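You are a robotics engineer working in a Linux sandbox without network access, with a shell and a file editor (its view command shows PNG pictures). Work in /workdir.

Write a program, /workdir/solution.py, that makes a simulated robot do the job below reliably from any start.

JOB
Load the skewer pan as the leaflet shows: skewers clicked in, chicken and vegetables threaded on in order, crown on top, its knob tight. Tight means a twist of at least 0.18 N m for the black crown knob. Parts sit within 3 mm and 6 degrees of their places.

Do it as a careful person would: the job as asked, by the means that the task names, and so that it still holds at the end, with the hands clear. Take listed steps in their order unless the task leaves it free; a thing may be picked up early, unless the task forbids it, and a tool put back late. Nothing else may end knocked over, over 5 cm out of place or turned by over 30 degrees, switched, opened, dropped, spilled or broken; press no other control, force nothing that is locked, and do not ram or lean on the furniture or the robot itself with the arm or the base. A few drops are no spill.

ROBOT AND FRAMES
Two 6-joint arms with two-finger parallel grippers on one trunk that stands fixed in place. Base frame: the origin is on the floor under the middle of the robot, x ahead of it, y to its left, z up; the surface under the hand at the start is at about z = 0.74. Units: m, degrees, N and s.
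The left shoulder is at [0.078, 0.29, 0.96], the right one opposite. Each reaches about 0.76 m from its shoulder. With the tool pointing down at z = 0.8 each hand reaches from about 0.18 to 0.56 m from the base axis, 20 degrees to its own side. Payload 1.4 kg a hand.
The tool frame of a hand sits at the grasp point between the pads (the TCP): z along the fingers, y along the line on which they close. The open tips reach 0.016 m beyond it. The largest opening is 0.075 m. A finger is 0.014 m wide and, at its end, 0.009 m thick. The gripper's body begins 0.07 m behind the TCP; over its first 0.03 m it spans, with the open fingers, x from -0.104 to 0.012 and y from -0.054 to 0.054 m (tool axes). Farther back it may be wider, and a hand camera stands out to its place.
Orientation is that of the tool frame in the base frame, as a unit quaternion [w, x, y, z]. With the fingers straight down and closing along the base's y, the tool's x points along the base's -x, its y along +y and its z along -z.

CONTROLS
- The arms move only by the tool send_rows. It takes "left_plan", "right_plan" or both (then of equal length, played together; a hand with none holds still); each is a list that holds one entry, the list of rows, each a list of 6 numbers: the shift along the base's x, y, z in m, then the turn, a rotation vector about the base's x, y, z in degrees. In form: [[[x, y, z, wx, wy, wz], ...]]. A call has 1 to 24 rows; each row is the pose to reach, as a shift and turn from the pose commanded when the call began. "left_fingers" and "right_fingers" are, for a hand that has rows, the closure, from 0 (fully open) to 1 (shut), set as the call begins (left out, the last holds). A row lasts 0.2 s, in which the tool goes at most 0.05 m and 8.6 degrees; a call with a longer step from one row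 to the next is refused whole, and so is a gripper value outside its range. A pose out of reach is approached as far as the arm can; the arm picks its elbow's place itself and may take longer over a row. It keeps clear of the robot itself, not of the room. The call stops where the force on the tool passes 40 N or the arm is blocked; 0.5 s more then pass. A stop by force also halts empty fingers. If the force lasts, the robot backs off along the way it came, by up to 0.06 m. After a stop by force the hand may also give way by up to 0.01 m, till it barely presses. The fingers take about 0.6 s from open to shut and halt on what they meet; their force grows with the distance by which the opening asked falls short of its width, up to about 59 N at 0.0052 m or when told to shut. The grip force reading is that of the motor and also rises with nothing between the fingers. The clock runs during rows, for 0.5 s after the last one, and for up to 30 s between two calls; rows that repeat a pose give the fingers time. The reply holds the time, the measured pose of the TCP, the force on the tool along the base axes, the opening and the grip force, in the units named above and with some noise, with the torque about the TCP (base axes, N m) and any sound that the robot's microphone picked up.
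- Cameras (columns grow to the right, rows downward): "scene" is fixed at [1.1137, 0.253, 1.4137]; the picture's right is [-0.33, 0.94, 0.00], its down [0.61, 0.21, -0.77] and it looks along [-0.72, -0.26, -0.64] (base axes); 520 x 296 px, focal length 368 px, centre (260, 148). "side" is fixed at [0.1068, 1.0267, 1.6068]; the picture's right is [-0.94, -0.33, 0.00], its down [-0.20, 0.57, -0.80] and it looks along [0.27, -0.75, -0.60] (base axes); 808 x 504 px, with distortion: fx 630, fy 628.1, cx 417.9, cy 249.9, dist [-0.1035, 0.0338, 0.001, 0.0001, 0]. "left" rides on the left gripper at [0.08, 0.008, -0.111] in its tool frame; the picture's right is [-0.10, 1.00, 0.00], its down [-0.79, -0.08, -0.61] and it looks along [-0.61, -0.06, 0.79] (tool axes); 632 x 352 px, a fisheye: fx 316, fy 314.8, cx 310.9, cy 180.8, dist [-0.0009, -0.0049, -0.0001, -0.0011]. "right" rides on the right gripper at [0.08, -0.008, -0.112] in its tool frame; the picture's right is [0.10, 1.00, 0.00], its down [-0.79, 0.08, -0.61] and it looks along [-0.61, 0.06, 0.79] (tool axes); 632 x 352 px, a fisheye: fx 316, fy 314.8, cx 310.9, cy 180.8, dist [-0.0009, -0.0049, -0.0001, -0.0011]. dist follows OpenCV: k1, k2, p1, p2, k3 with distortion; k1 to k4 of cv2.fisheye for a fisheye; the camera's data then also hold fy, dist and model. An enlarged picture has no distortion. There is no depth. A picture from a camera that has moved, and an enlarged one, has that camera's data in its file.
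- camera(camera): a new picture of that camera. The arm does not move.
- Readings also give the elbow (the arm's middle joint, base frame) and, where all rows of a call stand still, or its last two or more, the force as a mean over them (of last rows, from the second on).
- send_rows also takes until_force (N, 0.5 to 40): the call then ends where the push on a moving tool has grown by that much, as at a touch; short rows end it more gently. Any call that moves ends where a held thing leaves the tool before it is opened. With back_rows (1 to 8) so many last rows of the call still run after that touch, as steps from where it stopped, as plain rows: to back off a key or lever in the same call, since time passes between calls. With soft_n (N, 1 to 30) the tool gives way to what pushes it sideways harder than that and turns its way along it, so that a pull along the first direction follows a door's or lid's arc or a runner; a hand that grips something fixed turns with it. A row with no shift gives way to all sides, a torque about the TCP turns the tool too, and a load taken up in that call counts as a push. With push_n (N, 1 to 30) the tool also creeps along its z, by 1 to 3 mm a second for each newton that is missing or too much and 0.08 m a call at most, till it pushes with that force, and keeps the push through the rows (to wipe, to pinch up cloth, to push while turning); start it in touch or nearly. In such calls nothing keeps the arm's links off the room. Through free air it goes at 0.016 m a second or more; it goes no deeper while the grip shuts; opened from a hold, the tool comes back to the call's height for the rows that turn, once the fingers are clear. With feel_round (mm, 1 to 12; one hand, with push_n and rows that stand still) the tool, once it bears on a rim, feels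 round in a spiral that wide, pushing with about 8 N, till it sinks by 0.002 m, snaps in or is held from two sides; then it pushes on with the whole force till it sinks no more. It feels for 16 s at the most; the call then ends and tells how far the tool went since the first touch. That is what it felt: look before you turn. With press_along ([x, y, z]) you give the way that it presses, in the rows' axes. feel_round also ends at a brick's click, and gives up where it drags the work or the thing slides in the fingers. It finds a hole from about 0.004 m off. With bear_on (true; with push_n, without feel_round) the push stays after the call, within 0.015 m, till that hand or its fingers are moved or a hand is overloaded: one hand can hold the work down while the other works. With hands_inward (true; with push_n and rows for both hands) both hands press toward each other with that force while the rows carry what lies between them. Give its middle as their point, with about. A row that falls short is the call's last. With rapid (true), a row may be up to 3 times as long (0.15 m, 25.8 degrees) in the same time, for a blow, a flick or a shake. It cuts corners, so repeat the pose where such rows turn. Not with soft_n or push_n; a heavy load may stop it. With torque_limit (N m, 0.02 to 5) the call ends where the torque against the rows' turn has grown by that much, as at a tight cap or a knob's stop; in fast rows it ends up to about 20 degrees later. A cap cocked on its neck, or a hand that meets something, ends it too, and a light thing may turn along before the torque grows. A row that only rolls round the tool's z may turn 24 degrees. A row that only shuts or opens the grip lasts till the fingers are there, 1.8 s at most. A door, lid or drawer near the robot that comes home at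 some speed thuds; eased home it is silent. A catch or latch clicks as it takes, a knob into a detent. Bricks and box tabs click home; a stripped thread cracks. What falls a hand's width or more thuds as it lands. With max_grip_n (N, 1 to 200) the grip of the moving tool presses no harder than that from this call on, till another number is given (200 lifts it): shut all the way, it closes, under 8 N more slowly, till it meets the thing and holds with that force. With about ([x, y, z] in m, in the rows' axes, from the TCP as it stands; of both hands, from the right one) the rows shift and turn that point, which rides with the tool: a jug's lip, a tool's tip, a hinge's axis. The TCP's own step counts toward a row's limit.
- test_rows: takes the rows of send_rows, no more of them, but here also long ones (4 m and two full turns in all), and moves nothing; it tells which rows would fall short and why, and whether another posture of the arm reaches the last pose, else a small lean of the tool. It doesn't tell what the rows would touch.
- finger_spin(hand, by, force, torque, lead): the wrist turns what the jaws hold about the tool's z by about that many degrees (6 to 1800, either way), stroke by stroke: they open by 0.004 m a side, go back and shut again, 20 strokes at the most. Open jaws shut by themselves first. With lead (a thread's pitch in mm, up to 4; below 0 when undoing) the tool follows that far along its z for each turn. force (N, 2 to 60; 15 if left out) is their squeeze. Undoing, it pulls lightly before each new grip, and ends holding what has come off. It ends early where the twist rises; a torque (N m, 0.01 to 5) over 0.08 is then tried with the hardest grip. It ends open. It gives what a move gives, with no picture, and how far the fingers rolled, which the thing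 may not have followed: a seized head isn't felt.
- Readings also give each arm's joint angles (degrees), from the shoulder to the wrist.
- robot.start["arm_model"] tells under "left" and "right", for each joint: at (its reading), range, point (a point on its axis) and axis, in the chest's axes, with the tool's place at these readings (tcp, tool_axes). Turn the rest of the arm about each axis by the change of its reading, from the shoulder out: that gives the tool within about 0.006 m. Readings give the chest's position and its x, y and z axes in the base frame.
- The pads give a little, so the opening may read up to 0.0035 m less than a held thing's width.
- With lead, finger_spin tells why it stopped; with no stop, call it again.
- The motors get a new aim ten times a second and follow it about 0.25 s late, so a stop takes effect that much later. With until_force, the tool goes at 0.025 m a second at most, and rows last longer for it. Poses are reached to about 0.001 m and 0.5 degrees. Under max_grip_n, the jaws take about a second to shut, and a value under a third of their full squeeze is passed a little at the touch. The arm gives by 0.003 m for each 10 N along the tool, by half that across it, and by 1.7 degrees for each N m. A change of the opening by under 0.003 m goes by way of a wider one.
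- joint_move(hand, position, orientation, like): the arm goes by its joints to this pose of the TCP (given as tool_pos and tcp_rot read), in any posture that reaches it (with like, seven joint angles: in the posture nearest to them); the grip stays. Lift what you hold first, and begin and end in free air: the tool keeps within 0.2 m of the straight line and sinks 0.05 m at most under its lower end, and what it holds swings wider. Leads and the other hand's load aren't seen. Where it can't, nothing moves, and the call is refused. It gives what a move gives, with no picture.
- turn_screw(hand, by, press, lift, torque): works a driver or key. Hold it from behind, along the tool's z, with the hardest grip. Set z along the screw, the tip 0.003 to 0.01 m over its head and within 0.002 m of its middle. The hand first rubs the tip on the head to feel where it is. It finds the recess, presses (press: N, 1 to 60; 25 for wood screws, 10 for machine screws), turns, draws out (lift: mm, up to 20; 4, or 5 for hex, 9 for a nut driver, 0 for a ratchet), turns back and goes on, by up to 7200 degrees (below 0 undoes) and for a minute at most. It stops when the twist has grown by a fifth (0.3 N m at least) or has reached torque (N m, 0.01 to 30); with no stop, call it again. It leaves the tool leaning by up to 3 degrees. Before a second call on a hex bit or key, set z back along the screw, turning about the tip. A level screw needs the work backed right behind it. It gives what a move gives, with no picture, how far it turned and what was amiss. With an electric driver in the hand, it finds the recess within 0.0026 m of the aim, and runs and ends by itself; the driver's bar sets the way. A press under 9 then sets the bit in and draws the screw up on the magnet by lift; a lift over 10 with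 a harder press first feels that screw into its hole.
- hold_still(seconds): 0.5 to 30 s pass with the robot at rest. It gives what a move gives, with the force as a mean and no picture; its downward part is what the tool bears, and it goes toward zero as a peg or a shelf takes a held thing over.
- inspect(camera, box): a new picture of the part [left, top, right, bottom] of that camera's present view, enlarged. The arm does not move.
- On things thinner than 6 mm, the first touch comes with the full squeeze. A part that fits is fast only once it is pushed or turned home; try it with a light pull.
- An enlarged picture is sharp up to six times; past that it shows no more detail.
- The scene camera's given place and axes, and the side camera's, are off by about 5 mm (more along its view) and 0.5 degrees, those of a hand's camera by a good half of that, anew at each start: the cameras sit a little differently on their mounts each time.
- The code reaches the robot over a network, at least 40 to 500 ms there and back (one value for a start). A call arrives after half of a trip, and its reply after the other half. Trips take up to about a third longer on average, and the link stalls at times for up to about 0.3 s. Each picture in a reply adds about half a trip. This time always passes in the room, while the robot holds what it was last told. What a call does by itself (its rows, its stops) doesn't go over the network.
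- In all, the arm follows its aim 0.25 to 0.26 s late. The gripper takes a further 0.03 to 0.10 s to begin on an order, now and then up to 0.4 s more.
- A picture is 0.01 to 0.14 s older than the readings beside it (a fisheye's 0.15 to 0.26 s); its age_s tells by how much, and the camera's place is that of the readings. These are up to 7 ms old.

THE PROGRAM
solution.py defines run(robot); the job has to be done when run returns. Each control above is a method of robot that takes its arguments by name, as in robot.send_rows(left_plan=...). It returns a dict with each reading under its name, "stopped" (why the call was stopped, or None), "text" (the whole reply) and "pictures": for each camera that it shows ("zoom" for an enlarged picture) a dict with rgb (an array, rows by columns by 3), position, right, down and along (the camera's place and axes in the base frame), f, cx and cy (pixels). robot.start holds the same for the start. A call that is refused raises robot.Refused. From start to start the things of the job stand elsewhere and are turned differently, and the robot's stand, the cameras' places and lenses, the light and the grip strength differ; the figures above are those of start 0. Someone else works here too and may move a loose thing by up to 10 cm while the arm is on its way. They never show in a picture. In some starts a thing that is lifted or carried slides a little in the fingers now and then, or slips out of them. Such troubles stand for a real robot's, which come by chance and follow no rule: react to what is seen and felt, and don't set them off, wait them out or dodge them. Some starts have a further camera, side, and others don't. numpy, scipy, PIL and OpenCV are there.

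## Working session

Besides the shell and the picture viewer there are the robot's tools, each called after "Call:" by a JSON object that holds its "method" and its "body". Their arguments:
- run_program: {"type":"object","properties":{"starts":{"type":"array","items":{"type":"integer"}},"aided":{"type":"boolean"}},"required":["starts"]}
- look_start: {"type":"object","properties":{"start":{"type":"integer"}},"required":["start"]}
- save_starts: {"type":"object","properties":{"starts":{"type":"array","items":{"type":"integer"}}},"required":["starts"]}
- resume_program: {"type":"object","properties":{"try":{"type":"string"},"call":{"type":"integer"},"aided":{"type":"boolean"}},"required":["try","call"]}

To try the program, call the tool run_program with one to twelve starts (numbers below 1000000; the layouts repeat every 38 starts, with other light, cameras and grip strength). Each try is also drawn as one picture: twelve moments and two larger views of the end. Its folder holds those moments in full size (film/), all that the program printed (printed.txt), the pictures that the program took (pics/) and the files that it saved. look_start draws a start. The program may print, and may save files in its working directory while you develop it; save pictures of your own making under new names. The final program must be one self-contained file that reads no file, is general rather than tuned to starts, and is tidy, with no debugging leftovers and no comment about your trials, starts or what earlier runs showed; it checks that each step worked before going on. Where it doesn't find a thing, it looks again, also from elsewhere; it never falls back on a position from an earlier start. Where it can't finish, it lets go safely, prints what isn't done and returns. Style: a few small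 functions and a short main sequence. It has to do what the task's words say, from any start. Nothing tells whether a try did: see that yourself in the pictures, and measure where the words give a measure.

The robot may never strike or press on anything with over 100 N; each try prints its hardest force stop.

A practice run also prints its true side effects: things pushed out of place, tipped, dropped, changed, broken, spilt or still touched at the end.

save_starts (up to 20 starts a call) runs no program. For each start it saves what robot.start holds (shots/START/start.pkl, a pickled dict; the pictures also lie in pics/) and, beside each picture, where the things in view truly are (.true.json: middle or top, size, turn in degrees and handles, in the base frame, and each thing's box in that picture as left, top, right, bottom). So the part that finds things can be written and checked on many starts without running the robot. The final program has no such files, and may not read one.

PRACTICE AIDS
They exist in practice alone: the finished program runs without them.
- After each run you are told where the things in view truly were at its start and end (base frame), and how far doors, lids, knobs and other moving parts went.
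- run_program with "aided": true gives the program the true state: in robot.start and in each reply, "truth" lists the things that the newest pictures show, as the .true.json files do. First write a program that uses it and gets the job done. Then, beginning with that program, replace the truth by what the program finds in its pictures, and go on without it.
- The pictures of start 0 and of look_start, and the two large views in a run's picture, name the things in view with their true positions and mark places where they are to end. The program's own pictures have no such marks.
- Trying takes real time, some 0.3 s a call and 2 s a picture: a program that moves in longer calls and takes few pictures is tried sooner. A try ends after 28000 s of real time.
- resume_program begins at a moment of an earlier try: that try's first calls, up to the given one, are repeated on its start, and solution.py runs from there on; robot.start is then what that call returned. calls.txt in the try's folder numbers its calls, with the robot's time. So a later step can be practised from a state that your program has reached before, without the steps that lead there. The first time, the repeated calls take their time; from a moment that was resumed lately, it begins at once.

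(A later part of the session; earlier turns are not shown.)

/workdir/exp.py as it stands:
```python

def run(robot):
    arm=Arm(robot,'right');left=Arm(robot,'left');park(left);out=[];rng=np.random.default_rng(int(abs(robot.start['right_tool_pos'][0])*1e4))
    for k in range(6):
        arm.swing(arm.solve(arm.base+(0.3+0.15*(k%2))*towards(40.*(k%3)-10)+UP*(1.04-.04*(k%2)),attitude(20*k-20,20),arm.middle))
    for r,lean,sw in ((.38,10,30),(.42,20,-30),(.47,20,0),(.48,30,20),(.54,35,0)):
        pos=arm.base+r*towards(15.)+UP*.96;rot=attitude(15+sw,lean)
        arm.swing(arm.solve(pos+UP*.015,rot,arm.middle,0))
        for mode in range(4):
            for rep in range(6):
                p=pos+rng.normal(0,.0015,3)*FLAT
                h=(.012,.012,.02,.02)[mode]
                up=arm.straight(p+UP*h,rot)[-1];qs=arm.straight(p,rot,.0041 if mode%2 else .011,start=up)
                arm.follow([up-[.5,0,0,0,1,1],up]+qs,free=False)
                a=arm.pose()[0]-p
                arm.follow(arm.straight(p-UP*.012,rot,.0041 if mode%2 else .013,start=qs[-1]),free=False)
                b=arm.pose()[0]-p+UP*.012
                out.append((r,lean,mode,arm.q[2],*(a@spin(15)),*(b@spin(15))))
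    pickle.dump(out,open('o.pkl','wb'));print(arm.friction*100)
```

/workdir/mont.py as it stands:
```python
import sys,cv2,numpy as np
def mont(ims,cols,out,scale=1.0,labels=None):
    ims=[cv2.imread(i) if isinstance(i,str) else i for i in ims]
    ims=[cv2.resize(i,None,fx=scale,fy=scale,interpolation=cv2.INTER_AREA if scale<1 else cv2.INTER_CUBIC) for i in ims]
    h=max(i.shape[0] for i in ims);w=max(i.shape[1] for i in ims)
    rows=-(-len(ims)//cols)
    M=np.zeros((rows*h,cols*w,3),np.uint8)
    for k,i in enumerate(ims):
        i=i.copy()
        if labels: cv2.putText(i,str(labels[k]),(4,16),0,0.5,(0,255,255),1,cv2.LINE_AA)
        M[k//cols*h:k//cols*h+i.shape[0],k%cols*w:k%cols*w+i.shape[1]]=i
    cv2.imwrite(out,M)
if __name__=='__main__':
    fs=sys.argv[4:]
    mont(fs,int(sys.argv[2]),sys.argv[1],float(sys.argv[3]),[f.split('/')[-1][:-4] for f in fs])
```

```bash
cd /workdir && cat src/h_move.py src/i_survey.py
```

```text
# ---------------------------------------------------------------- handling

HANDOVER = np.array([0.33, 0.02, TABLE])
SQUEEZE = {"skewer": 200, "knob": 30}


def raised(arm, pos, rot, height):
    """Joint angles high above a pose, clear of the robot and leaning more if the reach requires it."""
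    out = (pos - arm.base) * FLAT
    pos = at_height(arm.base + unit(out) * max(length(out), 0.25), max(height, pos[2]))
    for more in range(0, 70, 4):
        lean = turn(np.cross(unit(out), UP) * np.radians(more))
        q = arm.solve(pos - unit(out) * 0.0004 * more, lean @ rot, arm.middle, margin=3.0)
        if q is not None:
            return q
    raise Trouble("the %s arm does not reach over %s" % (arm.side, np.round(pos, 2)))


def travel(arm, pos, rot):
    """Go to a pose over the top of everything on the table."""
    height = 1.0 if arm.held and arm.held.kind == "skewer" else 0.97
    end = arm.solve(pos, rot, arm.middle, margin=0.0)
    if end is None:
        raise Trouble("the %s arm does not reach %s" % (arm.side, np.round(pos, 2)))
    arm.swing(raised(arm, *arm.pose(), height), raised(arm, pos, rot, height), end)


def park(arm):
    outward = np.sign(arm.base[1]) * (50 if arm.side == "left" else 20)
    pos = arm.base + 0.28 * towards(outward) + UP
    if length(arm.pose()[0] - pos) > 0.03:
        travel(arm, pos, attitude(outward, 0))


def behind_beam(arm, point):
    eye = arm.camera(arm.state, arm.links() - arm.state[:6])[0]
    return any(np.interp(z, [point[2], eye[2]], [point[0] - 0.012, eye[0]]) < BEAM[0] + 0.015 for z in BEAM[1:])


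def grasp(job, arm, part, rot):
    """Look at a part, bring the fingers round it and close them; a way that fails is kept in mind."""
    def miss(shift, tilt):
        """See the part anew; how far the hand is from where it should take it."""
        if not behind_beam(arm, part.middle()):
            view = arm.look(part.pos + UP * 0.018, 0.07 if part.kind == "crown" else 0.045 + shift)
            if not measure(view, part, shift, tilt) or part.support < 0.45:
                raise Trouble("the %s is not where it was" % part.kind)
        trace_arm(arm, "grasp", grasp_point(part, rot), rot)
        return arm.pose()[0] - grasp_point(part, rot)

    park(job.left if arm is job.right else job.right)
    arm.opening = opening_for(part)
    job.botched.append((part.pos, rot))
    travel(arm, *approach(arm, part, rot)[0])
    miss(0.007, 6 if part.kind in FOOD else 2)
    arm.go(*approach(arm, part, rot)[1])
    for _ in range(3):
        arm.lower(grasp_point(part, rot) + UP * 0.01, rot)
        if length(miss(0.003, 2) * FLAT) < 0.0025:
            break
    for deeper in 0.001, 0.005:
        arm.go(grasp_point(part, rot) - UP * deeper, rot, step=0.005, free=False)
        if (left := miss(0.002, 2))[2] < 0.003:
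            break
    if length(left) > 0.009:
        raise Trouble("the fingers do not get round the %s" % part.kind)
    arm.grip(0, max_grip_n=SQUEEZE.get(part.kind, 45))
    if not grips(arm, part):
        arm.grip(opening_for(part))
        raise Trouble("the fingers have missed the %s" % part.kind)
    pos, axes = arm.pose()
    aside = (grasp_point(part, axes) - pos) @ axes * [0, 1, 0]
    arm.held = Part(part.kind, (part.pos - pos) @ axes - aside, axes.T @ part.rot)
    arm.held.support = 0.7


def take(job, arm, part, rot):
    """Grasp a part, lift it and make sure that it has come along."""
    grasp(job, arm, part, rot)
    job.parts.remove(part)
    arm.go(arm.pose()[0] + UP * 0.035, rot, step=0.012)
    trace_arm(arm, "lifted")
    if not grips(arm, part):
        raise Trouble("the %s has not come along" % part.kind)
    job.botched.pop()


def grips(arm, part):
    """Whether the opening is that of fingers which hold the part."""
    return max(2 * part.size()[0] - 0.009, 0.002) < arm.gap < 2 * part.size()[0] + 0.006


def holding(arm, pos, rot):
    """The pose of the tool that gives the held part this position with the tool turned so."""
    return pos - rot @ arm.held.pos, rot


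def upright(job, arm, rot):
    """The nearest attitude in which the held part stands upright, the crown with its eyelets over the skewers."""
    axis = rot @ arm.held.rot[:, 2]
    rot = turn(unit(np.cross(axis, UP)) * np.arccos(min(axis[2], 1))) @ rot
    twist = bearing(job.pan()[1][:, 0]) - bearing(rot @ arm.held.rot[:, 0])
    return spin((twist + 60) % 120 - 60) @ rot if arm.held.kind == "crown" else rot


def offset(arm, seat):
    pos, rot = arm.pose()
    return pos + rot @ arm.held.pos - seat


def check(job, arm, close=True):
    """See the held part and the pan in one picture; tells whether the pan was seen."""
    view = arm.look(offset(arm, -UP * 0.005), 0.07 if arm.held.kind == "crown" else 0.05) if close else arm.look()
    measure_held(arm, view)
    return sight_pan(job, arm, view, 0.0003 if close else 0.002)


def line_up(job, spot, rot, tolerance):
    """Bring the held part to hover just over spot(); returns the attitude in which it is upright there."""
    arm = job.right
    for height in [0.014] + [0.008] * 5:
        if length(turn_of(upright(job, arm, rot) @ rot.T)) > np.radians(15):
            raise Trouble("the %s has turned in the fingers" % arm.held.kind)
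        rot = upright(job, arm, rot)
        arm.lower(*holding(arm, spot() + UP * height, rot))
        if not check(job, arm) and not check(job, arm, close=False):
            raise Trouble("the pan is not where it was")
        trace_hold(arm, spot())
        if height < 0.01 and length(offset(arm, spot()) * FLAT) < tolerance:
            break
    return rot


def slip_on(job, seat, rot, entry, depth, tolerance, home=lambda rot: True):
    """Line the held part up over seat() and lower it; it meets its counterpart at entry, and is in after depth.

    home(rot) then makes it fast and tells whether that worked. Returns the attitude of the tool.
    """
    arm = job.right
    travel(arm, *holding(arm, seat() + UP * (entry + 0.034), rot))
    if not check(job, arm, close=False):
        raise Trouble("the pan is not where it was")
    for aside in np.outer([0, 1, -1, 0, 2, -2], unit(rot[:, 0] * FLAT) * tolerance):
        rot = line_up(job, lambda: seat() + aside + UP * entry, rot, tolerance)
        arm.go(*holding(arm, seat() + aside + UP * (entry - depth - 0.004), rot), step=0.0042, free=False)
        check(job, arm)
        trace_hold(arm, seat() + UP * entry)
        if offset(arm, seat())[2] < entry - depth / 2 and length(offset(arm, seat()) * FLAT) < 0.0035 and home(rot):
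            return rot
        arm.go(arm.pose()[0] + UP * (entry + 0.015 - offset(arm, seat())[2]), rot, step=0.008, free=False)
    raise Trouble("the %s does not go on" % arm.held.kind)


def press(arm, seat, rot, force):
    arm.follow(arm.straight(*holding(arm, seat, rot))[-1:] * 2, push=force, free=False)


def let_go(arm):
    """Ease off and open the fingers where they are."""
    arm.follow([arm.links()], free=False)
    arm.grip(min(arm.gap + 0.022, OPENING))
    arm.held = None


def rise(arm, height):
    """Go straight up, as far towards that height as the arm reaches."""
    pos, rot = arm.pose()
    for z in np.arange(height, pos[2], -0.01):
        if arm.solve(at_height(pos, z), rot, margin=0.0) is not None:
            return arm.go(at_height(pos, z), rot, step=0.025)


def set_down(job, arm, spot, rot):
    """Put the held part down on a spot; if it is tilted, it tips flat as the fingers open."""
    held = arm.held
    pos = spot + UP * held.extent(rot) - rot @ held.middle()
    travel(arm, pos + UP * 0.04, rot)
    arm.lower(pos + UP * 0.01, rot)
    arm.go(pos - UP * 0.002, rot, step=0.005, free=False)
    part = Part(held.kind, at_height(offset(arm, ORIGIN), spot[2]), spin(bearing(arm.pose()[1] @ held.rot[:, 0])))
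    let_go(arm)
    job.parts.append(part)
    rise(arm, TABLE + 0.08)


def put_aside(job, arm, spots=()):
    """Lay the held part flat on one of these spots, or else on any free one."""
    spots = list(spots) + free_spots(job, arm.held, HANDOVER) + free_spots(job, arm.held, arm.pose()[0] * FLAT)
    for spot, tilt in product(spots, (7, 20, 38)):
        leans = [lean for lean in LEANS if arm.held.tilt(attitude(0, lean)) < tilt]
        _, rot = plan(arm, (spot, putting(job, arm.held, spot, TABLE + 0.08)), leans=leans)
        if rot is not None:
            trace_plan("put " + str(spot * 1000), [rot])
            return set_down(job, arm, spot, rot)
    raise Trouble("there is no room to put the %s down" % arm.held.kind)


def shift_part(job, parts, spots):
    """Carry whichever of the parts either hand takes best to one of spots(part); tells whether that could be done."""
    options = [(*plan(arm, (part.pos, taking(job, arm, part))), arm, part) for part in parts for arm in (job.left, job.right)]
    for _, rot, arm, part in sorted(options, key=lambda option: -option[0]):
        if rot is not None and (goals := spots(part)):
            trace_plan("pass " + arm.side, [rot])
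            take(job, arm, part, rot)
            put_aside(job, arm, goals)
            return True
    return False


# ---------------------------------------------------------------- surveying

# Places of the left hand (x, y), its heading and its lean; the right hand's are mirrored.
OVERLOOKS = [(0.48, 0.28, -110, -25), (0.42, 0.08, -110, -20), (0.32, 0.2, -100, -25), (0.36, 0.42, -90, -25),
             (0.48, 0.12, 90, -25)]


def overlooks(job, arm):
    """Take the camera over its half of the table, from other places in each survey, and yield the views."""
    side = np.sign(arm.base[1])
    for x, y, heading, lean in OVERLOOKS:
        pos = np.array([x, side * y, 1.05]) + 0.05 * min(job.surveys - 1, 1) * towards(110.0 * job.surveys)
        arm.swing(raised(arm, *arm.pose(), 1.0), raised(arm, pos, attitude(side * heading, lean), 1.05))
        yield overview(arm)


def overview(arm):
    view = arm.look()
    if arm.held:
        hide_held(arm, view)
    return view


def calibrate(job, arm):
    """Learn from several views of the pan where the hand and its camera truly are; returns these views."""
    arm.cov[:15, :15] += 0.2 * arm.first_cov[:15, :15]
    middle, views, seen = np.r_[arm.state[15:17], TABLE], [], False
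    for swerve, lean, height in (0, 10, 1.02), (-45, 0, 1.0), (-15, 30, 1.02), (45, 0, 1.0), (15, 20, 1.08), (0, 15, 1.0):
        poses = (viewpoint(arm, middle + UP * 0.03, attitude(bearing(middle - arm.base) + swerve, lean + more), height)
                 for more in range(0, 50, 5))
        postures = (arm.solve(pos, rot, arm.middle) for pos, rot in poses if length((pos - arm.base) * FLAT) > 0.2)
        q = next((q for q in postures if q is not None), None)
        if q is not None:
            arm.swing(q)
            view = overview(arm)
            if arm is job.right and not views and (found := spot_pan(job, view, middle)):
                arm.expect_pan(*found, 0.04)
            seen = (arm is job.left or views or found) and sight_pan(job, arm, view)
            views += [view] if seen else []
    if len(views) < 2 or not seen:
        raise Trouble("the %s hand has lost sight of the pan" % arm.side)
    return views


def find_pan(job):
    """Search for the pan, calibrate the right arm by it and tell by the handle which socket is which."""
    job.surveys += 1
    park(job.left)
    found = next(filter(None, (spot_pan(job, view) for view in overlooks(job, job.right))), None)
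    if found is None:
        raise Trouble("the pan is not found")
    job.right.expect_pan(*found, 0.04)
    views, (pos, rot) = calibrate(job, job.right), job.pan()
    votes = [sum(locate(view, handle_shape, pos, rot @ spin(third), [0.002] * 3 + [0.1, 0.1, 1])[2] for view in views)
             for third in (0, 120, 240)]
    trace_arm(job.right, "votes %s" % np.round(votes, 1))
    job.right.state[17] += 120 * np.argmax(np.add(votes, [max(job.stacks) >= 0, 0, 0]))


def scan(job, arm):
    for view in overlooks(job, arm):
        for index, count in enumerate(job.stacks):
            if count > 0:
                view.hide(np.vstack([ring(job.socket(index) + UP * z, 0.028, 12)[:, 0] for z in (0, 0.005 + PIECE * count)]))
        spot_food(job, arm, view)
        for kind in HARDWARE:
            if kind not in job.mounted:
                spot_hardware(job, arm, view, kind)
        spot_skewers(job, arm, view)


def count_piece(job, index):
    """Look whether the next piece is on a skewer, and count it if so."""
    piece, seat = Part(LAYERS[job.stacks[index]][index], job.next_seat(index)), job.next_seat(index)
    view = job.right.look(seat + UP * 0.015, 0.045)
    seen = measure(view, piece, 0.002, 2) and piece.support > 0.45 and length(piece.pos - seat) < 0.005
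    trace_arm(job.right, "seated %s %.2f %s" % (seen, piece.support, (piece.pos - seat) * 1000))
    job.stacks[index] += int(seen)
    return seen


def survey(job):
    """Find the pan, free the hands and find all the loose parts anew."""
    find_pan(job)
    if job.right.held and job.right.held.kind == "skewer":
        return
    if 0 <= min(job.stacks) < len(LAYERS) and not job.right.held:
        count_piece(job, np.argmin(job.stacks))
    for arm in job.right, job.left:
        if arm.held:
            put_aside(job, arm)
    if "knob" in job.mounted:
        return
    job.parts = job.loose("board")
    park(job.left)
    scan(job, job.right)
    if sum(job.stacks) < 12:
        park(job.right)
        job.left.expect_pan(*job.pan(), 0.002)
        travel(job.left, job.left.base + [0.25, -0.15, 1.04], attitude(-35, 10))
        calibrate(job, job.left)
        scan(job, job.left)
    job.places += [job.pan()[0][:2]] + [part.pos[:2] for part in job.parts]
    trace_parts(job)
```

```bash
cd /workdir && cat src/j_steps.py src/dbg.py mk.sh; cat dev.py
```

```text
# ---------------------------------------------------------------- the steps of the leaflet

LAYERS = [("courgette", "squash", "chicken"), ("chicken", "carrot", "courgette"),
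          ("carrot", "courgette", "squash"), ("squash", "chicken", "carrot")]

TIGHT = 0.26


def draw_pan(job):
    """Draw the pan by its post towards the right arm, if it stands far off and there is room."""
    arm, (shift, blockers) = job.right, pan_shift(job)
    if arm.held or job.mounted or length(shift) == 0:
        return
    for part in blockers:
        if not shift_part(job, part, free_spots(job, part, part.pos, pan_track(job, shift))):
            return
    post, columns = job.pan()[0] + UP * 0.11, job.columns("post")

    def leg(rot):
        poses = [(pos + step, rot) for pos in (post, post + UP * 0.08) for step in (ORIGIN, shift)]
        return poses, clearance(post, rot, 0.036, columns)

    rot = (plan(arm, (post, leg)) or [None])[0]
    if rot is None:
        raise Trouble("the pan is out of reach")
    trace_plan("drag" + str(shift * 1000), [rot])
    park(job.left)
    arm.opening = 0.036
    travel(arm, post + UP * 0.08, rot)
    if not sight_pan(job, arm, arm.look(), 0.002):
        raise Trouble("the pan is not where it was")
    post = job.pan()[0] + UP * 0.11
    arm.go(post, rot, step=0.025)
    arm.grip(0, max_grip_n=40)
    for _ in range(2):
        arm.go(post + shift + (post + shift - arm.pose()[0]) * (_ > 0), rot, step=0.012, free=False)
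        trace_arm(arm, "drag", post + shift, rot)
    let_go(arm)
    arm.expect_pan(arm.pose()[0], job.pan()[1], 0.01)
    rise(arm, TABLE + 0.2)
    calibrate(job, arm)


def route(job, part, seat, leg):
    """The attitude in which the right hand can take the part and then bring it to the seat, or None."""
    arm, first = job.right, taking(job, job.right, part)

    def both(rot):
        twist = job.right.state[17] - bearing(part.rot[:, 0])
        swerve = bearing(-rot[:, 0]) + twist - bearing(seat - arm.base)
        (poses, room), (more, space) = first(rot), leg(spin(twist - 120 * round(swerve / 120)) @ rot)
        return poses + more, min(room, space)

    stages = [(part.pos, both)] if part.kind == "crown" else [(part.pos, first), (seat, leg)]
    return (plan(arm, *stages, leans=LEANS[:-2]) or [None])[0] if part.tilt() < 9 else None


def fetch(job, kind, seat, top, without=None):
    """Get a part of this kind into the right hand; returns the attitude in which to bring it to the seat."""
    arm = job.right
    for _ in range(5):
        leg = putting(job, Part(kind, seat), seat, top, without)
        if arm.held:
            rot, _ = best_heading(arm, seat, lean_of(arm.origin[1]), lambda rot: leg(upright(job, arm, rot)))
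            if rot is not None:
                trace_plan("deliver", [upright(job, arm, rot)])
                return upright(job, arm, rot)
            if kind == "skewer":
                raise Trouble("the skewer cannot be brought to its socket")
            put_aside(job, arm)
        parts = sorted(job.loose(kind), key=lambda part: length(part.pos - arm.base))
        part, rot = next(((part, rot) for part in parts if (rot := route(job, part, seat, leg)) is not None), (None, None))
        if part:
            trace_plan(kind, [rot])
            take(job, arm, part, rot)
        elif kind == "skewer" or not any(shift_part(job, part, handovers(job, part, seat, leg)) for part in parts):
            break
    raise Trouble("no %s is found within reach" % kind)


def handovers(job, part, seat, leg):
    """The free spots from which the right hand could bring the part to the seat."""
    others = copy(job)
    others.parts = [other for other in job.parts if other is not part]
    return (spot for spot in free_spots(job, part, HANDOVER) if route(others, Part(part.kind, spot), seat, leg) is not None)


def click_in(job, index):
    def click(rot):
        for force in 3, 6, 10, 14:
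            if "snap" not in arm.heard:
                press(arm, seat(), rot, force)
        return "snap" in arm.heard

    arm, seat = job.right, lambda: job.socket(index)
    rot = fetch(job, "skewer", seat(), TABLE + 0.175)
    arm.heard = ""
    slip_on(job, seat, rot, SPIGOT, 0.012, 0.0013, click)
    job.stacks[index] = 0
    let_go(arm)
    rise(arm, TABLE + 0.185)


def thread(job, index):
    arm, seat = job.right, lambda: job.next_seat(index)
    kind, entry = LAYERS[job.stacks[index]][index], SKEWER - COLLAR - PIECE * job.stacks[index]
    rot = fetch(job, kind, seat() + UP * (entry - 0.04), TABLE + 0.195, index)
    rot = slip_on(job, seat, rot, entry, 0.024, 0.002)
    columns, height = job.columns(index), entry - 0.024
    while height > 0.006 and clearance(*holding(arm, seat() + UP * (height - 0.003), rot), 0.066, columns) > 0.003:
        height -= 0.003
    trace_arm(arm, "drop %.3f" % height)
    arm.go(*holding(arm, seat() + UP * height, rot), step=0.012, free=False)
    let_go(arm)
    if not count_piece(job, index):
        raise Trouble("the %s is not seen in its place" % kind)
    rise(arm, TABLE + 0.185)


def put_crown(job):
    def settle(rot):
        press(arm, seat(), rot, 2)
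        check(job, arm)
        trace_hold(arm, seat())
        return offset(arm, seat())[2] < 0.003

    arm, seat = job.right, lambda: job.pan()[0] + UP * SHOULDER
    rot = fetch(job, "crown", seat(), TABLE + 0.205)
    slip_on(job, seat, rot, STUD_TOP - SHOULDER, 0.016, 0.0012, settle)
    job.mounted.append("crown")
    let_go(arm)
    rise(arm, TABLE + 0.2)


def arc(arm, axis, pos, rot, first, last):
    """Joint angles that swing a pose about the vertical through a point; None if they are out of reach."""
    path = [arm.middle]
    for angle in np.linspace(first, last, int(abs(last - first) / 7) + 2):
        path.append(arm.solve(*swung(axis, pos, rot, angle), path[-1], margin=2.0))
        if path[-1] is None:
            return None
    return path[1:]


def start_knob(job):
    """Set the knob on the stud and turn it until its thread holds against a light pull."""
    def catch(rot):
        press(arm, seat() + UP * THREAD, rot, 2)
        trace_hold(arm, seat())
        pos = holding(arm, seat() + UP * THREAD, rot)[0]
        path = next(filter(None, (arc(arm, seat(), pos, rot, 0, -angle) for angle in (60, 45, 30))), [arm.links()])
        arm.follow(path, push=2.0, free=False)
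        low = arm.pose()[0][2]
        trace_hold(arm, seat())
        arm.follow(arm.straight(arm.pose()[0] + UP * 0.009, arm.pose()[1], 0.004), free=False)
        trace_hold(arm, seat())
        return arm.pose()[0][2] < low + 0.004

    arm, seat = job.right, lambda: job.pan()[0] + UP * (SHOULDER + HUB)
    rot = fetch(job, "knob", seat(), TABLE + 0.21)
    slip_on(job, seat, spin(30) @ rot, STUD_TOP - SHOULDER - HUB, 0.005, 0.001, catch)
    job.mounted.append("knob")
    let_go(arm)
    rise(arm, TABLE + 0.21)


def knob_height(job, view):
    """How far the knob on the stud is above the crown."""
    seat = job.pan()[0] + UP * (SHOULDER + HUB)
    fits = [locate(view, knob_shape, seat + UP * 0.003, spin(angle), [0.0002, 0.0002, 0.004, 0.1, 0.1, 8])
            for angle in (0, 20, 40)]
    pos, rot, support = max(fits, key=lambda found: found[2])
    trace("knob", view, knob_shape, pos, rot, support)
    if support < 0.4:
        raise Trouble("the knob is not seen on the stud")
    return pos[2] - seat[2]


def turn_knob(arm, path):
    """Grip the knob, turn it along a path a little at a time and let go; tells whether it has resisted enough."""
    arm.grip(0, max_grip_n=SQUEEZE["knob"])
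    if not grips(arm, Part("knob", ORIGIN)):
        raise Trouble("the fingers have missed the knob")
    twists = []
    for first in range(1, len(path), 3):
        arm.follow(path[first:first + 3], push=1.0, free=False)
        axis = arm.pose()[1][:, 2]
        twist = (-axis @ arm.reply[arm.side + "_torque"] - arm.friction[5] * STIFFNESS[5]) / -axis[2]
        twists.append(twist)
        if twist > TIGHT:
            break
    trace_arm(arm, "stroke %s %s" % (np.array(twists) * 100, arm.friction * 100))
    let_go(arm)
    return twist > TIGHT


def tighten(job):
    """Turn the knob down, stroke by stroke, until it sits on the crown and is tight."""
    def stroke(first, last, height):
        seat = job.pan()[0] + UP * (SHOULDER + HUB + height)
        return arc(arm, seat, grasp_point(Part("knob", seat), rot), rot, first, last)

    arm, height, tight = job.right, THREAD, False
    heading = bearing(job.pan()[0] - arm.base)
    for half, lean in product((90, 60, 30), range(0, 55, 5)):
        rot = attitude(heading, lean)
        if stroke(half, -half, 0.03) and stroke(half, -half, 0):
            break
    else:
        raise Trouble("the knob is out of reach")
    trace_plan("tighten %d" % half, [rot])
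    arm.opening = 0.05
    travel(arm, *arm.pose(stroke(half, half, 0.03)[0]))
    for _ in range(1500 // half):
        view = arm.look(job.pan()[0] + UP * 0.16, 0.08)
        if not sight_pan(job, arm, view, 0.002):
            raise Trouble("the pan is not where it was")
        height = max(knob_height(job, view), 0)
        trace_arm(arm, "knob height %.1f pan %.1f" % (height * 1000, arm.state[17]))
        if tight and height < 0.0015:
            job.mounted.append("tight")
            return rise(arm, TABLE + 0.22)
        arm.go(*arm.pose(stroke(half, half, height)[0]), step=0.012, free=False)
        tight = turn_knob(arm, stroke(half, -half, height))
        arm.follow(stroke(bearing(-arm.pose()[1][:, 0] @ spin(heading)), half, height), free=False)
    raise Trouble("the knob does not get tight")


# ---------------------------------------------------------------- main sequence

def steps_left(job):
    """The steps that are still to do, in the leaflet's order: a name, a function and its further arguments."""
    steps = [("skewer %d" % (index + 1), click_in, index) for index in range(3) if job.stacks[index] < 0]
    steps += [("%s on skewer %d" % (kind, index + 1), thread, index) for layer, kinds in enumerate(LAYERS)
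              for index, kind in enumerate(kinds) if job.stacks[index] <= layer]
    return steps + [step for step in (("crown", put_crown), ("knob", start_knob), ("tight", tighten))
                    if step[0] not in job.mounted]


def withdraw(job):
    """Take the hands up, open unless they carry something."""
    for arm in job.left, job.right:
        if not (arm.held and grips(arm, arm.held)) and arm.opening == 0:
            let_go(arm)
        rise(arm, TABLE + 0.22)


def take_stock(job):
    withdraw(job)
    survey(job)
    draw_pan(job)


def clear_hands(job):
    for action in withdraw, lambda job: [put_aside(job, arm) for arm in (job.left, job.right) if arm.held], lambda job: [park(arm) for arm in (job.left, job.right)]:
        try:
            action(job)
        except (Trouble, job.right.robot.Refused) as trouble:
            print("While clearing the hands:", trouble)


def run(robot):
    robot = Spy(robot)
    job, setbacks = Job(robot), 0
    while steps_left(job) and setbacks < 5:
        try:
            take_stock(job)
            for name, step, *arguments in steps_left(job):
                print("STEP", name, job.right.reply["clock"])
                step(job, *arguments)
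                setbacks = 0
        except (Trouble, robot.Refused) as trouble:
            print("TROUBLE Looking again, as", trouble)
            setbacks += 1
    clear_hands(job)
    print("Not done: " + ", ".join(step[0] for step in steps_left(job)) if steps_left(job) else "The pan is loaded.")

# ---- dev only
import pickle,os
np.set_printoptions(suppress=True,linewidth=220,precision=1,floatmode='fixed')
_N=[0]
def overlay(view,shape,pos,rot,im=None,col=(0,255,0)):
    sc=2 if view.fisheye is not None else 1
    if im is None:
        im=cv2.resize(view.rgb[:,:,::-1],None,fx=sc,fy=sc,interpolation=cv2.INTER_CUBIC)
        m=cv2.resize(view.clear,None,fx=sc,fy=sc,interpolation=cv2.INTER_NEAREST)<.5;im[m]=(im[m]*[1,.75,.75]).astype(np.uint8)
    px=view.pixels(shape((view.pos-pos)@rot)[:,0]@rot.T+pos)
    for u,v in np.clip((px+.5)*sc-.5,-99,1999): cv2.circle(im,(int(u*16),int(v*16)),18,col,-1,cv2.LINE_AA,4)
    return im
def trace(tag,view,shape,pos,rot,support):
    _N[0]+=1;im=overlay(view,shape,pos,rot);cv2.putText(im,'%d %s %.2f'%(_N[0],tag,support),(5,25),0,.8,(0,255,255),2)
    cv2.imwrite(OUT+'t%03d_%s.jpg'%(_N[0],tag),im,[cv2.IMWRITE_JPEG_QUALITY,85])
    print('  [%d]'%_N[0],tag,'%.2f'%support,pos*1000,np.degrees(turn_of(rot)))
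OUT=''
def show(A,tag='',p=None,R=None):
    r=A.reply;h=A.side;a,b=A.pose()
    print(tag,'t',r['clock'],*(['err',(a-p)*1000] if p is not None else ['p',a*1000]),*([np.degrees(turn_of(b@R.T))] if R is not None else []),'F',r[h+'_wrist_force'],'gap',A.gap,sounds(r))
def sounds(r): return [l for l in r['text'].split('\n') if l.strip() and not l.startswith(('left_','right_','clock','chest','truth','taken','stops so far','left joints','right joints')) and 'cx and cy' not in l and 'picture' not in l and 'pics/' not in l]
def things(r,name): return [t for t in r.get('truth',[]) if name in t['name']]
def pan_truth(r):
    pan=things(r,'pan')[0];y=np.radians(pan['yaw']);return np.array([*(np.array(pan['centre'][:2])-0.0335*np.array([np.cos(y),np.sin(y)])),0.74]),pan['yaw']
LOG=[]
class Spy:
    n=0
    def __init__(s,robot): s.r=robot;s.start=robot.start;s.Refused=robot.Refused;s.last=robot.start;Spy.me=s
    def __getattr__(s,k):
        f=getattr(s.r,k)
        def g(**kw):
            r=f(**kw);Spy.n+=1
            if r.get('truth'): s.last=r;TRUE.update({(t['name'],round(t['centre'][0],2),round(t['centre'][1],2)):t for t in r['truth']})
            if sounds(r): print('   SOUND',Spy.n,sounds(r))
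            return r
        return g
_look=Arm.look
def _look2(s,*a,**k):
    v=_look(s,*a,**k);v.n=Spy.n;LOG.append(dict(n=Spy.n,zoom=bool(a),side=s.side,pos=v.pos,axes=v.axes,tool=s.pose(),gap=s.gap,q=s.links(),state=s.state.copy(),cov=s.cov.copy(),truth=Spy.me.last.get('truth')))
    pickle.dump(LOG,open(OUT+'views.pkl','wb'));return v
Arm.look=_look2
def trace_arm(A,tag,p=None,R=None): show(A,'  '+tag,p,R)
def trace_hold(A,seat):
    p,r=A.pose();print('  hold t',A.reply['clock'],'off',offset(A,seat)*1000,'tilt',(r@A.held.rot[:,2])[:2]*57.3,'in hand',A.held.pos*1000,'F',A.reply[A.side+'_wrist_force'],'gap',A.gap)
def true_parts(robot):
    """Parts from the start's truth (aided experiments)."""
    T=robot.start['truth'];out=[]
    for t in T:
        c=np.array(t['centre']);k=t['name'].split()[0]
        if k in FOOD: out.append(Part(k,c-UP*.011))
        if 'crown' in t['name']: out.append(Part('crown',at_height(c-.0155*towards(t['yaw']+90),TABLE),spin(t['yaw'])))
    sk=[np.array(t['centre']) for t in T if 'steel' in t['name']]
    a,b=sorted(sk,key=lambda p:-p[1])[:2];out.append(Part('block',at_height(b,TABLE),spin(bearing(a-b)-90)))
    out+=[Part('skewer',at_height(p,TABLE+BLOCK_TOP)) for p in (a,b,2*b-a)]
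    return out
def calib(job,A,robot):
    robot.camera(camera='scene');c,yaw=pan_truth(robot.last)
    A.state[15:]=[*c[:2],yaw];A.cov[15:,15:]=np.diag([.01,.01,3])**2
    rad=bearing(c-A.base)
    for h,l,z in ((0,10,1.0),(-45,0,.97),(-15,30,1.0),(45,0,.97),(15,20,1.08)):
        for more in range(0,40,5):
            p,r=viewpoint(A,c+UP*.03,attitude(rad+h,l+more),z);q=A.solve(p,r,A.middle)
            if q is not None and length((p-A.base)*FLAT)>.17: A.swing(q);ok=sight_pan(job, A, A.look());break
    print(ok,A.state[:6],A.state[6:12]*1000,np.degrees(A.state[12:15]),(A.state[15:17]-c[:2])*1000,A.state[17]-yaw)
def lh(r): return (round(np.degrees(np.arcsin(-r[2,0]))),round(bearing(-r[:,0]))) if r is not None else None
def trace_plan(tag,rots): print('plan',tag,[lh(r) for r in rots])
def trace_peaks(ch,shape,best): print('  peaks',getattr(getattr(shape,'__self__',0),'kind','pan'),[(np.round(ch.points[c][:2],2).tolist(),round(float(best[c]),2)) for c in ch.peaks(best,.15,3)])
def trace_tint(t,odds): print('  tint',t*100,{k[:3]:round(float(v),1) for k,v in odds.items()})
def trace_parts(job):
    T=list(TRUE.values());out=[]
    for p in job.parts:
        d=[length((np.array(t['centre'])-p.pos)*FLAT) for t in T if p.kind in t['name']]
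        out.append('%s %.2f t%d %s'%(p.kind[:4],p.support,p.tilt(),'%d'%(min(d)*1000) if d else np.round(p.pos[:2]*1000)))
    print('PARTS',len(out),out)
    pickle.dump(dict(parts=[(p.kind,p.pos,p.rot,p.support) for p in job.parts],states=(job.left.state,job.right.state)),open(OUT+'survey%d.pkl'%job.surveys,'wb'))
TRUE={}
_print=print
def print(*a):
    with open(OUT+'log.txt','a') as f: _print(*a,file=f)
#!/bin/bash
cd /workdir; cat src/[a-z]_*.py src/dbg.py ${1:-exp.py} > solution.py; python -c "import ast;ast.parse(open('solution.py').read())"
import pickle,json,glob,sys,os,types
for f in sorted(glob.glob('/workdir/src/[a-z]_*.py'))+['/workdir/src/dbg.py']: exec(compile(open(f).read(),f,'exec'))
from mont import mont
OUT='/workdir/pics/'
np.set_printoptions(suppress=True,linewidth=200,precision=2,floatmode='fixed')
def truth(i):
    T={}
    for f in glob.glob(f'/workdir/shots/{i}/pics/*.true.json'):
        for t in json.load(open(f))['things']: T[(t['name'],tuple(t['centre']))]=t
    return list(T.values())
def start(i): return pickle.load(open(f'/workdir/shots/{i}/start.pkl','rb'))
def load(f):
    f=f.replace('.png','').replace('.json','')
    d=json.load(open(f+'.json'));d={k:np.array(v) if isinstance(v,list) else v for k,v in d.items()}
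    d['rgb']=cv2.imread(f+'.png')[:,:,::-1].copy();return d
_M=pickle.load(open('/workdir/runs/012_start30/cal.pkl','rb'))[4:6]
def mkarm(side,i=0):
    st=start(i);st['arm_model'],st['chest position']=_M
    return Arm(types.SimpleNamespace(start=st),side)
def views(run):
    """Logged views of a run as View objects (needs the calls' pictures in order)."""
    log=pickle.load(open(f'/workdir/runs/{run}/views.pkl','rb'))
    files=[f for f in sorted(glob.glob(f'/workdir/runs/{run}/pics/*.png'),key=lambda f:int(os.path.basename(f).split('_')[0])) if not os.path.basename(f).startswith('000') and 'scene' not in f and 'side' not in f]
    files=files[-len(log):] if len(files)>len(log) else files
    out=[]
    for l,f in zip(log,files):
        v=View(load(f),l['pos'],l['axes']);v.log=l;v.file=f;pos,rot=l['tool']
        body = np.array([[x, y, z] for x in (-0.06, 0.014) for y in (-0.055, 0.055) for z in (-0.064, -0.1)])
        for corners in finger(1, l['gap']), finger(-1, l['gap']), body: v.hide(corners @ rot.T + pos)
        out.append(v)
    return out
def ortho(v,c,half,n=400):
    g=np.mgrid[half:-half:n*1j,half:-half:n*1j].transpose(1,2,0)
    return sample(v.rgb,v.pixels(c+np.concatenate([g,0*g[...,:1]],-1)))
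def mkjob(i):
    st=start(i);st['arm_model'],st['chest position']=_M;T=truth(i)
    sk=sorted([t for t in T if 'steel' in t['name']],key=lambda t:-t['centre'][1])
    st['truth']=[t for t in T if 'steel' not in t['name']]+sk
    robot=types.SimpleNamespace(start=st);job=Job(robot);job.parts=true_parts(robot)
    c,yaw=pan_truth({'truth':[t for t in T if t['name']=='skewer pan']})
    for A in job.left,job.right: A.state[15:]=[*c[:2],yaw]
    return job
print=_print
def runjob(run,n=1):
    d=pickle.load(open(f'/workdir/runs/{run}/survey{n}.pkl','rb'));i=int(run.split('start')[1])%38
    st=start(i);st['arm_model'],st['chest position']=_M;job=Job(types.SimpleNamespace(start=st))
    job.parts=[Part(*p[:3]) for p in d['parts']];job.left.state,job.right.state=d['states']
    job.places=[job.pan()[0][:2]]+[p.pos[:2] for p in job.parts];return job
def drawjob(job,extra=[]):
    im=np.full((400,640,3),90,np.uint8);px=lambda p:(int(320-p[1]*500),int(440-p[0]*500))
    for b in job.loose('board'): [cv2.circle(im,px(p),1,(255,255,255),-1) for p in board_shape(0)[:,0]@b.rot.T+b.pos]
    for c in job.columns(): cv2.circle(im,px(c),int(c[3]*500),(0,255,255),1)
    for c in extra: cv2.circle(im,px(c),int(c[3]*500) if len(c)>3 else 4,(255,0,255),1)
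    return im
_trace=trace
def trace(*a): pass
def trace_tint(*a): pass
def trace_peaks(*a): pass
```

```bash
cd /workdir && : > exp.py && cat sub.py lg.sh tm.py && for d in runs/029_start*; do echo $d $(grep -m1 PARTS $d/log.txt | grep -o "PARTS [0-9]*\|'\(bloc\|boar\|skew\|knob\|crow\)[^']*'" | tr -d "'" | tr '\n' ';'); done
```

```text
def sub(f,a,b):
    f='/workdir/src/'+[g for g in __import__('os').listdir('/workdir/src') if g.startswith(f)][0];s=open(f).read();assert s.count(a)==1,(f,s.count(a),a);open(f,'w').write(s.replace(a,b))
def cut(f,a,b,new=''):
    """replace from marker a up to (not including) marker b"""
    f='/workdir/src/'+[g for g in __import__('os').listdir('/workdir/src') if g.startswith(f)][0];s=open(f).read();i=s.index(a);j=s.index(b,i) if b else len(s);open(f,'w').write(s[:i]+new+s[j:])
#!/bin/bash
# lg.sh run pattern
for d in /workdir/runs/$1_start*; do echo "== $(basename $d)"; grep -E "${2:-TROUB|SOUND|Not done|loaded|While}" $d/log.txt | cut -c1-${3:-170}; done
# tm.py run_start cols size n1 n2 ... : montage of numbered overlays, each cut to a square of that size
import sys,glob,cv2
from mont import mont
run,cols,size=sys.argv[1],int(sys.argv[2]),int(sys.argv[3]);ims=[]
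for a in sys.argv[4:]:
    r,n=(a.split(':') if ':' in a else (run,a))
    im=cv2.imread(glob.glob('/workdir/runs/%s/t%03d_*.jpg'%(r,int(n)))[0]);h,w=im.shape[:2]
    ims.append(cv2.resize(im[:,(w-h)//2:(w+h)//2],(size,size),interpolation=cv2.INTER_AREA))
mont(ims,cols,'/workdir/pics/m.png')
runs/029_start1 PARTS 18;knob 0.60 t0 [ 541.0 -280.0];crow 0.62 t0 18;skew 0.86 t0 39;skew 0.64 t0 9;bloc 0.59 t0 [319.0 3.0];boar 0.70 t0 [429.0 273.0];
runs/029_start10 PARTS 19;crow 0.82 t0 16;bloc 0.89 t0 [ 348.0 -160.0];skew 0.86 t0 3;skew 0.94 t0 2;skew 0.83 t0 42;knob 0.91 t0 [ 517.0 -458.0];boar 0.66 t0 [427.0 120.0];
runs/029_start11 PARTS 19;crow 0.70 t0 15;knob 0.52 t0 [ 420.0 -437.0];bloc 0.95 t0 [ 252.0 -117.0];skew 0.75 t0 40;skew 0.70 t0 5;skew 0.71 t0 5;boar 0.65 t0 [380.0 116.0];
runs/029_start12 PARTS 19;bloc 0.93 t0 [383.0 -44.0];crow 0.76 t0 5;skew 0.96 t0 39;skew 0.94 t0 6;skew 0.88 t0 5;knob 0.65 t0 [ 538.0 -228.0];boar 0.74 t0 [426.0 275.0];
runs/029_start13 PARTS 19;crow 0.62 t0 15;knob 0.87 t0 [ 505.0 -342.0];bloc 0.95 t0 [ 259.0 -110.0];skew 0.92 t0 4;skew 0.87 t0 4;skew 0.89 t0 44;boar 0.78 t0 [373.0 165.0];
runs/029_start3 PARTS 19;knob 0.79 t0 [ 394.0 -191.0];crow 0.76 t0 17;skew 0.95 t0 3;skew 0.97 t0 48;skew 0.94 t0 5;bloc 0.95 t0 [285.0 -61.0];boar 0.76 t0 [371.0 268.0];
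runs/029_start4 PARTS 19;bloc 0.91 t0 [ 218.0 -158.0];knob 0.65 t0 [434.0 -27.0];skew 0.86 t0 10;skew 0.93 t0 9;skew 0.86 t0 35;crow 0.60 t0 15;boar 0.81 t0 [325.0 168.0];
runs/029_start5 PARTS 19;knob 0.75 t0 [ 501.0 -309.0];skew 0.83 t0 51;skew 0.92 t0 6;skew 0.95 t0 6;bloc 0.73 t0 [346.0 -88.0];crow 0.72 t1 10;boar 0.59 t0 [446.0 215.0];
runs/029_start6 PARTS 19;crow 0.80 t0 13;knob 0.73 t0 [ 509.0 -399.0];skew 0.92 t0 43;skew 0.90 t0 2;skew 0.91 t0 3;bloc 0.68 t0 [ 357.0 -216.0];boar 0.63 t0 [428.0 118.0];
runs/029_start7 PARTS 19;crow 0.64 t0 15;skew 0.96 t0 39;skew 0.91 t0 5;bloc 0.70 t0 [ 397.0 -149.0];knob 0.83 t0 [417.0 -22.0];skew 0.96 t0 2;boar 0.79 t0 [477.0 170.0];
runs/029_start8 PARTS 19;crow 0.61 t0 19;knob 0.46 t0 [ 549.0 -327.0];bloc 0.95 t0 [ 275.0 -129.0];skew 0.87 t0 6;skew 0.88 t0 7;skew 0.88 t0 51;boar 0.67 t0 [373.0 214.0];
runs/029_start9 PARTS 19;crow 0.73 t0 16;knob 0.76 t0 [ 556.0 -400.0];bloc 0.84 t0 [ 394.0 -205.0];skew 0.91 t1 4;skew 0.92 t0 4;skew 0.96 t1 45;boar 0.62 t0 [473.0 113.0];
```

```bash
cd /workdir && grep -h -B6 -A1 "left the tool" runs/029_start*/log.txt | cut -c1-170 | grep -v "^  \[" | head -60
```

```text
  peaks pan [([0.46, -0.07], 0.5), ([0.44, -0.07], 0.47), ([0.44, -0.02], 0.23)]
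   SOUND 207 ['heard: thud', 'stopped in row 19 (right hand): the held thing left the tool; the commanded pose is now the measured one']
TROUBLE Looking again, as the right arm was stopped: stopped in row 19 (right hand): the held thing left the tool; the commanded pose is now the measured one
  peaks pan []
--
  REACH [113.3 114.6 115.2 115.4 115.4] t 273.4 p [193.7 -27.1 808.0] F [5.8, 5.6, -2.1] gap 0.0725 ["right hand out of reach, approached as far as the arm can: row 1 (ro
  grasp t 273.4 err [12.7  4.3 44.4] [ 0.4 -0.6 -0.4] F [5.8, 5.6, -2.1] gap 0.0725 ["right hand out of reach, approached as far as the arm can: row 1 (row 1: the arm wou
   SOUND 189 ["right hand out of reach, approached as far as the arm can: row 2 (row 2: the arm would meet the robot's body; short by 0.011 m and 0.0 degrees)"]
  REACH [113.4 114.6 115.3 115.5 115.5] t 274.5 p [192.5 -29.8 793.7] F [2.7, 3.1, 1.7] gap 0.0725 ["right hand out of reach, approached as far as the arm can: row 2 (row
  grasp t 274.5 err [11.5  1.7 30.2] [ 1.5 -1.3 -0.5] F [2.7, 3.1, 1.7] gap 0.0725 ["right hand out of reach, approached as far as the arm can: row 2 (row 2: the arm woul
  grasp t 276.1 err [9.7 0.0 6.9] [ 0.9 -1.0 -0.4] F [-0.2, -0.2, 3.8] gap 0.0725 []
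   SOUND 191 ['stopped in row 1 (right hand): the held thing left the tool; the commanded pose is now the measured one']
TROUBLE Looking again, as the right arm was stopped: stopped in row 1 (right hand): the held thing left the tool; the commanded pose is now the measured one
   SOUND 195 ['right hand out of reach, approached as far as the arm can: row 2 (row 2: joint 4 at its end (1 is at the shoulder); short by 0.005 m and 0.0 degrees)']
--
plan squash [(-10, 7)]
   SOUND 315 ["right hand out of reach, approached as far as the arm can: row 2 (row 2: the arm would meet the robot's body; short by 0.007 m and 0.0 degrees)"]
  REACH [113.1 115.6 116.8 117.2 117.2] t 448.5 p [185.4 -26.5 807.2] F [2.9, 0.5, 3.8] gap 0.0721 ["right hand out of reach, approached as far as the arm can: row 2 (row
  grasp t 450.1 err [1.2 0.6 2.2] [ 0.5 -0.2 -0.1] F [2.5, -0.2, 4.1] gap 0.0721 []
  lifted t 454.7 p [181.6 -28.5 801.0] F [2.2, -0.8, -5.9] gap 0.0466 []
plan deliver [(-10, -91)]
   SOUND 319 ['stopped in row 4 (right hand): the held thing left the tool; the commanded pose is now the measured one']
TROUBLE Looking again, as the right arm was stopped: stopped in row 4 (right hand): the held thing left the tool; the commanded pose is now the measured one
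  peaks pan [([0.45, -0.17], 0.35), ([0.74, -0.32], 0.16), ([0.74, -0.24], 0.16)]
--
  grasp t 624.4 err [ 3.0  2.3 24.9] [ 0.2 -0.1 -0.0] F [0.0, -1.3, 3.0] gap 0.0717 ["right hand out of reach, approached as far as the arm can: row 1 (row 1: the arm wou
  grasp t 626.7 err [ 9.6 11.2 10.3] [ 1.8 -1.4 -0.1] F [2.2, -1.2, 4.1] gap 0.0717 []
   SOUND 455 ['stopped in row 1 (right hand): the held thing left the tool; the commanded pose is now the measured one']
TROUBLE Looking again, as the right arm was stopped: stopped in row 1 (right hand): the held thing left the tool; the commanded pose is now the measured one
  peaks pan [([0.47, -0.18], 0.21)]
--
  grasp t 704.7 err [-2.9  1.8  4.3] [0.1 0.1 0.2] F [-14.9, 4.1, 2.0] gap 0.0617 []
  grasp t 706.3 err [-3.9  2.1  2.4] [0.1 0.3 0.4] F [-5.5, 2.1, 1.8] gap 0.0617 []
   SOUND 450 ['stopped in row 1 (left hand): the held thing left the tool; the commanded pose is now the measured one']
TROUBLE Looking again, as the left arm was stopped: stopped in row 1 (left hand): the held thing left the tool; the commanded pose is now the measured one
  peaks pan [([0.52, -0.2], 0.51), ([0.47, -0.17], 0.17), ([0.51, -0.14], 0.17)]
--
plan courgette [(25, 46)]
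  grasp t 1530.5 err [ 0.3 -1.2 -0.9] [-0.0 -0.2 -0.1] F [0.1, -1.3, 3.9] gap 0.068 []
   SOUND 904 ['stopped in row 5 (right hand): the held thing left the tool; the commanded pose is now the measured one']
TROUBLE Looking again, as the right arm was stopped: stopped in row 5 (right hand): the held thing left the tool; the commanded pose is now the measured one
  peaks pan [([0.53, -0.31], 0.6), ([0.48, -0.34], 0.27)]
```

```bash
cd /workdir && grep -n "block\|skewer" runs/029_start1/log.txt | head -24 | cut -c1-150
```

```text
14:  peaks block [([0.39, -0.46], 0.3), ([0.4, -0.47], 0.3), ([0.42, -0.49], 0.29)]
34:  peaks block [([0.45, 0.11], 0.4), ([0.44, 0.14], 0.35), ([0.42, 0.09], 0.35)]
35:  [21] block 0.30 [439.3 112.6 738.3] [  0.2   0.4 120.6]
36:  [22] block 0.23 [434.2 135.5 737.5] [-0.2 -0.3 83.3]
41:  peaks block [([0.31, -0.02], 0.6)]
42:  [25] block 0.61 [311.1 -18.6 742.3] [-0.2 -0.1  2.3]
43:  [26] skewer 0.86 [312.4 -63.4 772.3] [ 0.2  0.2 -0.0]
44:  [27] skewer 0.64 [310.1 -17.1 772.4] [ 0.1  0.4 -0.0]
47:  peaks block [([0.56, -0.58], 0.43), ([0.57, -0.48], 0.41), ([0.61, -0.48], 0.37)]
48:  [28] block 0.48 [ 561.0 -582.0  740.5] [-0.3 -0.6 92.1]
49:  [29] block 0.15 [ 573.8 -478.6  740.9] [ -0.1  -0.1 174.6]
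57:  peaks block [([0.33, -0.02], 0.6), ([0.32, 0.0], 0.49), ([0.3, -0.04], 0.43)]
58:  [32] block 0.17 [328.7 -18.2 740.8] [0.2 0.2 7.1]
59:  [33] block 0.59 [319.3   3.3 741.8] [-0.0  0.4  2.6]
60:  [34] skewer 0.10 [313.1  47.3 772.1] [-0.0 -0.1 -0.0]
100:  peaks block [([0.77, 0.3], 0.41), ([0.52, 0.34], 0.37), ([0.74, 0.26], 0.36)]
101:  [63] block 0.17 [770.2 294.6 738.3] [ 0.1 -0.2 94.5]
102:  [64] block 0.28 [516.6 351.0 742.4] [-0.2  0.3  2.2]
116:  peaks block [([0.33, 0.1], 0.41), ([0.33, -0.02], 0.4), ([0.29, 0.14], 0.36)]
117:  [73] block 0.36 [333.2  97.1 740.6] [ 0.1  0.0 91.1]
118:  [74] block 0.41 [334.0 -18.8 739.5] [  0.0  -0.0 178.9]
119:  peaks block [([0.29, 0.14], 0.43), ([0.32, 0.06], 0.4), ([0.33, -0.0], 0.37)]
120:  [75] block 0.19 [283.5 136.3 739.3] [ -0.4  -0.0 178.7]
121:  [76] block 0.43 [324.5  58.3 742.0] [-0.1 -0.0  1.3]
```

```bash
cd /workdir && python tm.py 029_start1 3 420 25 33 74
```

```text
(no output)
```

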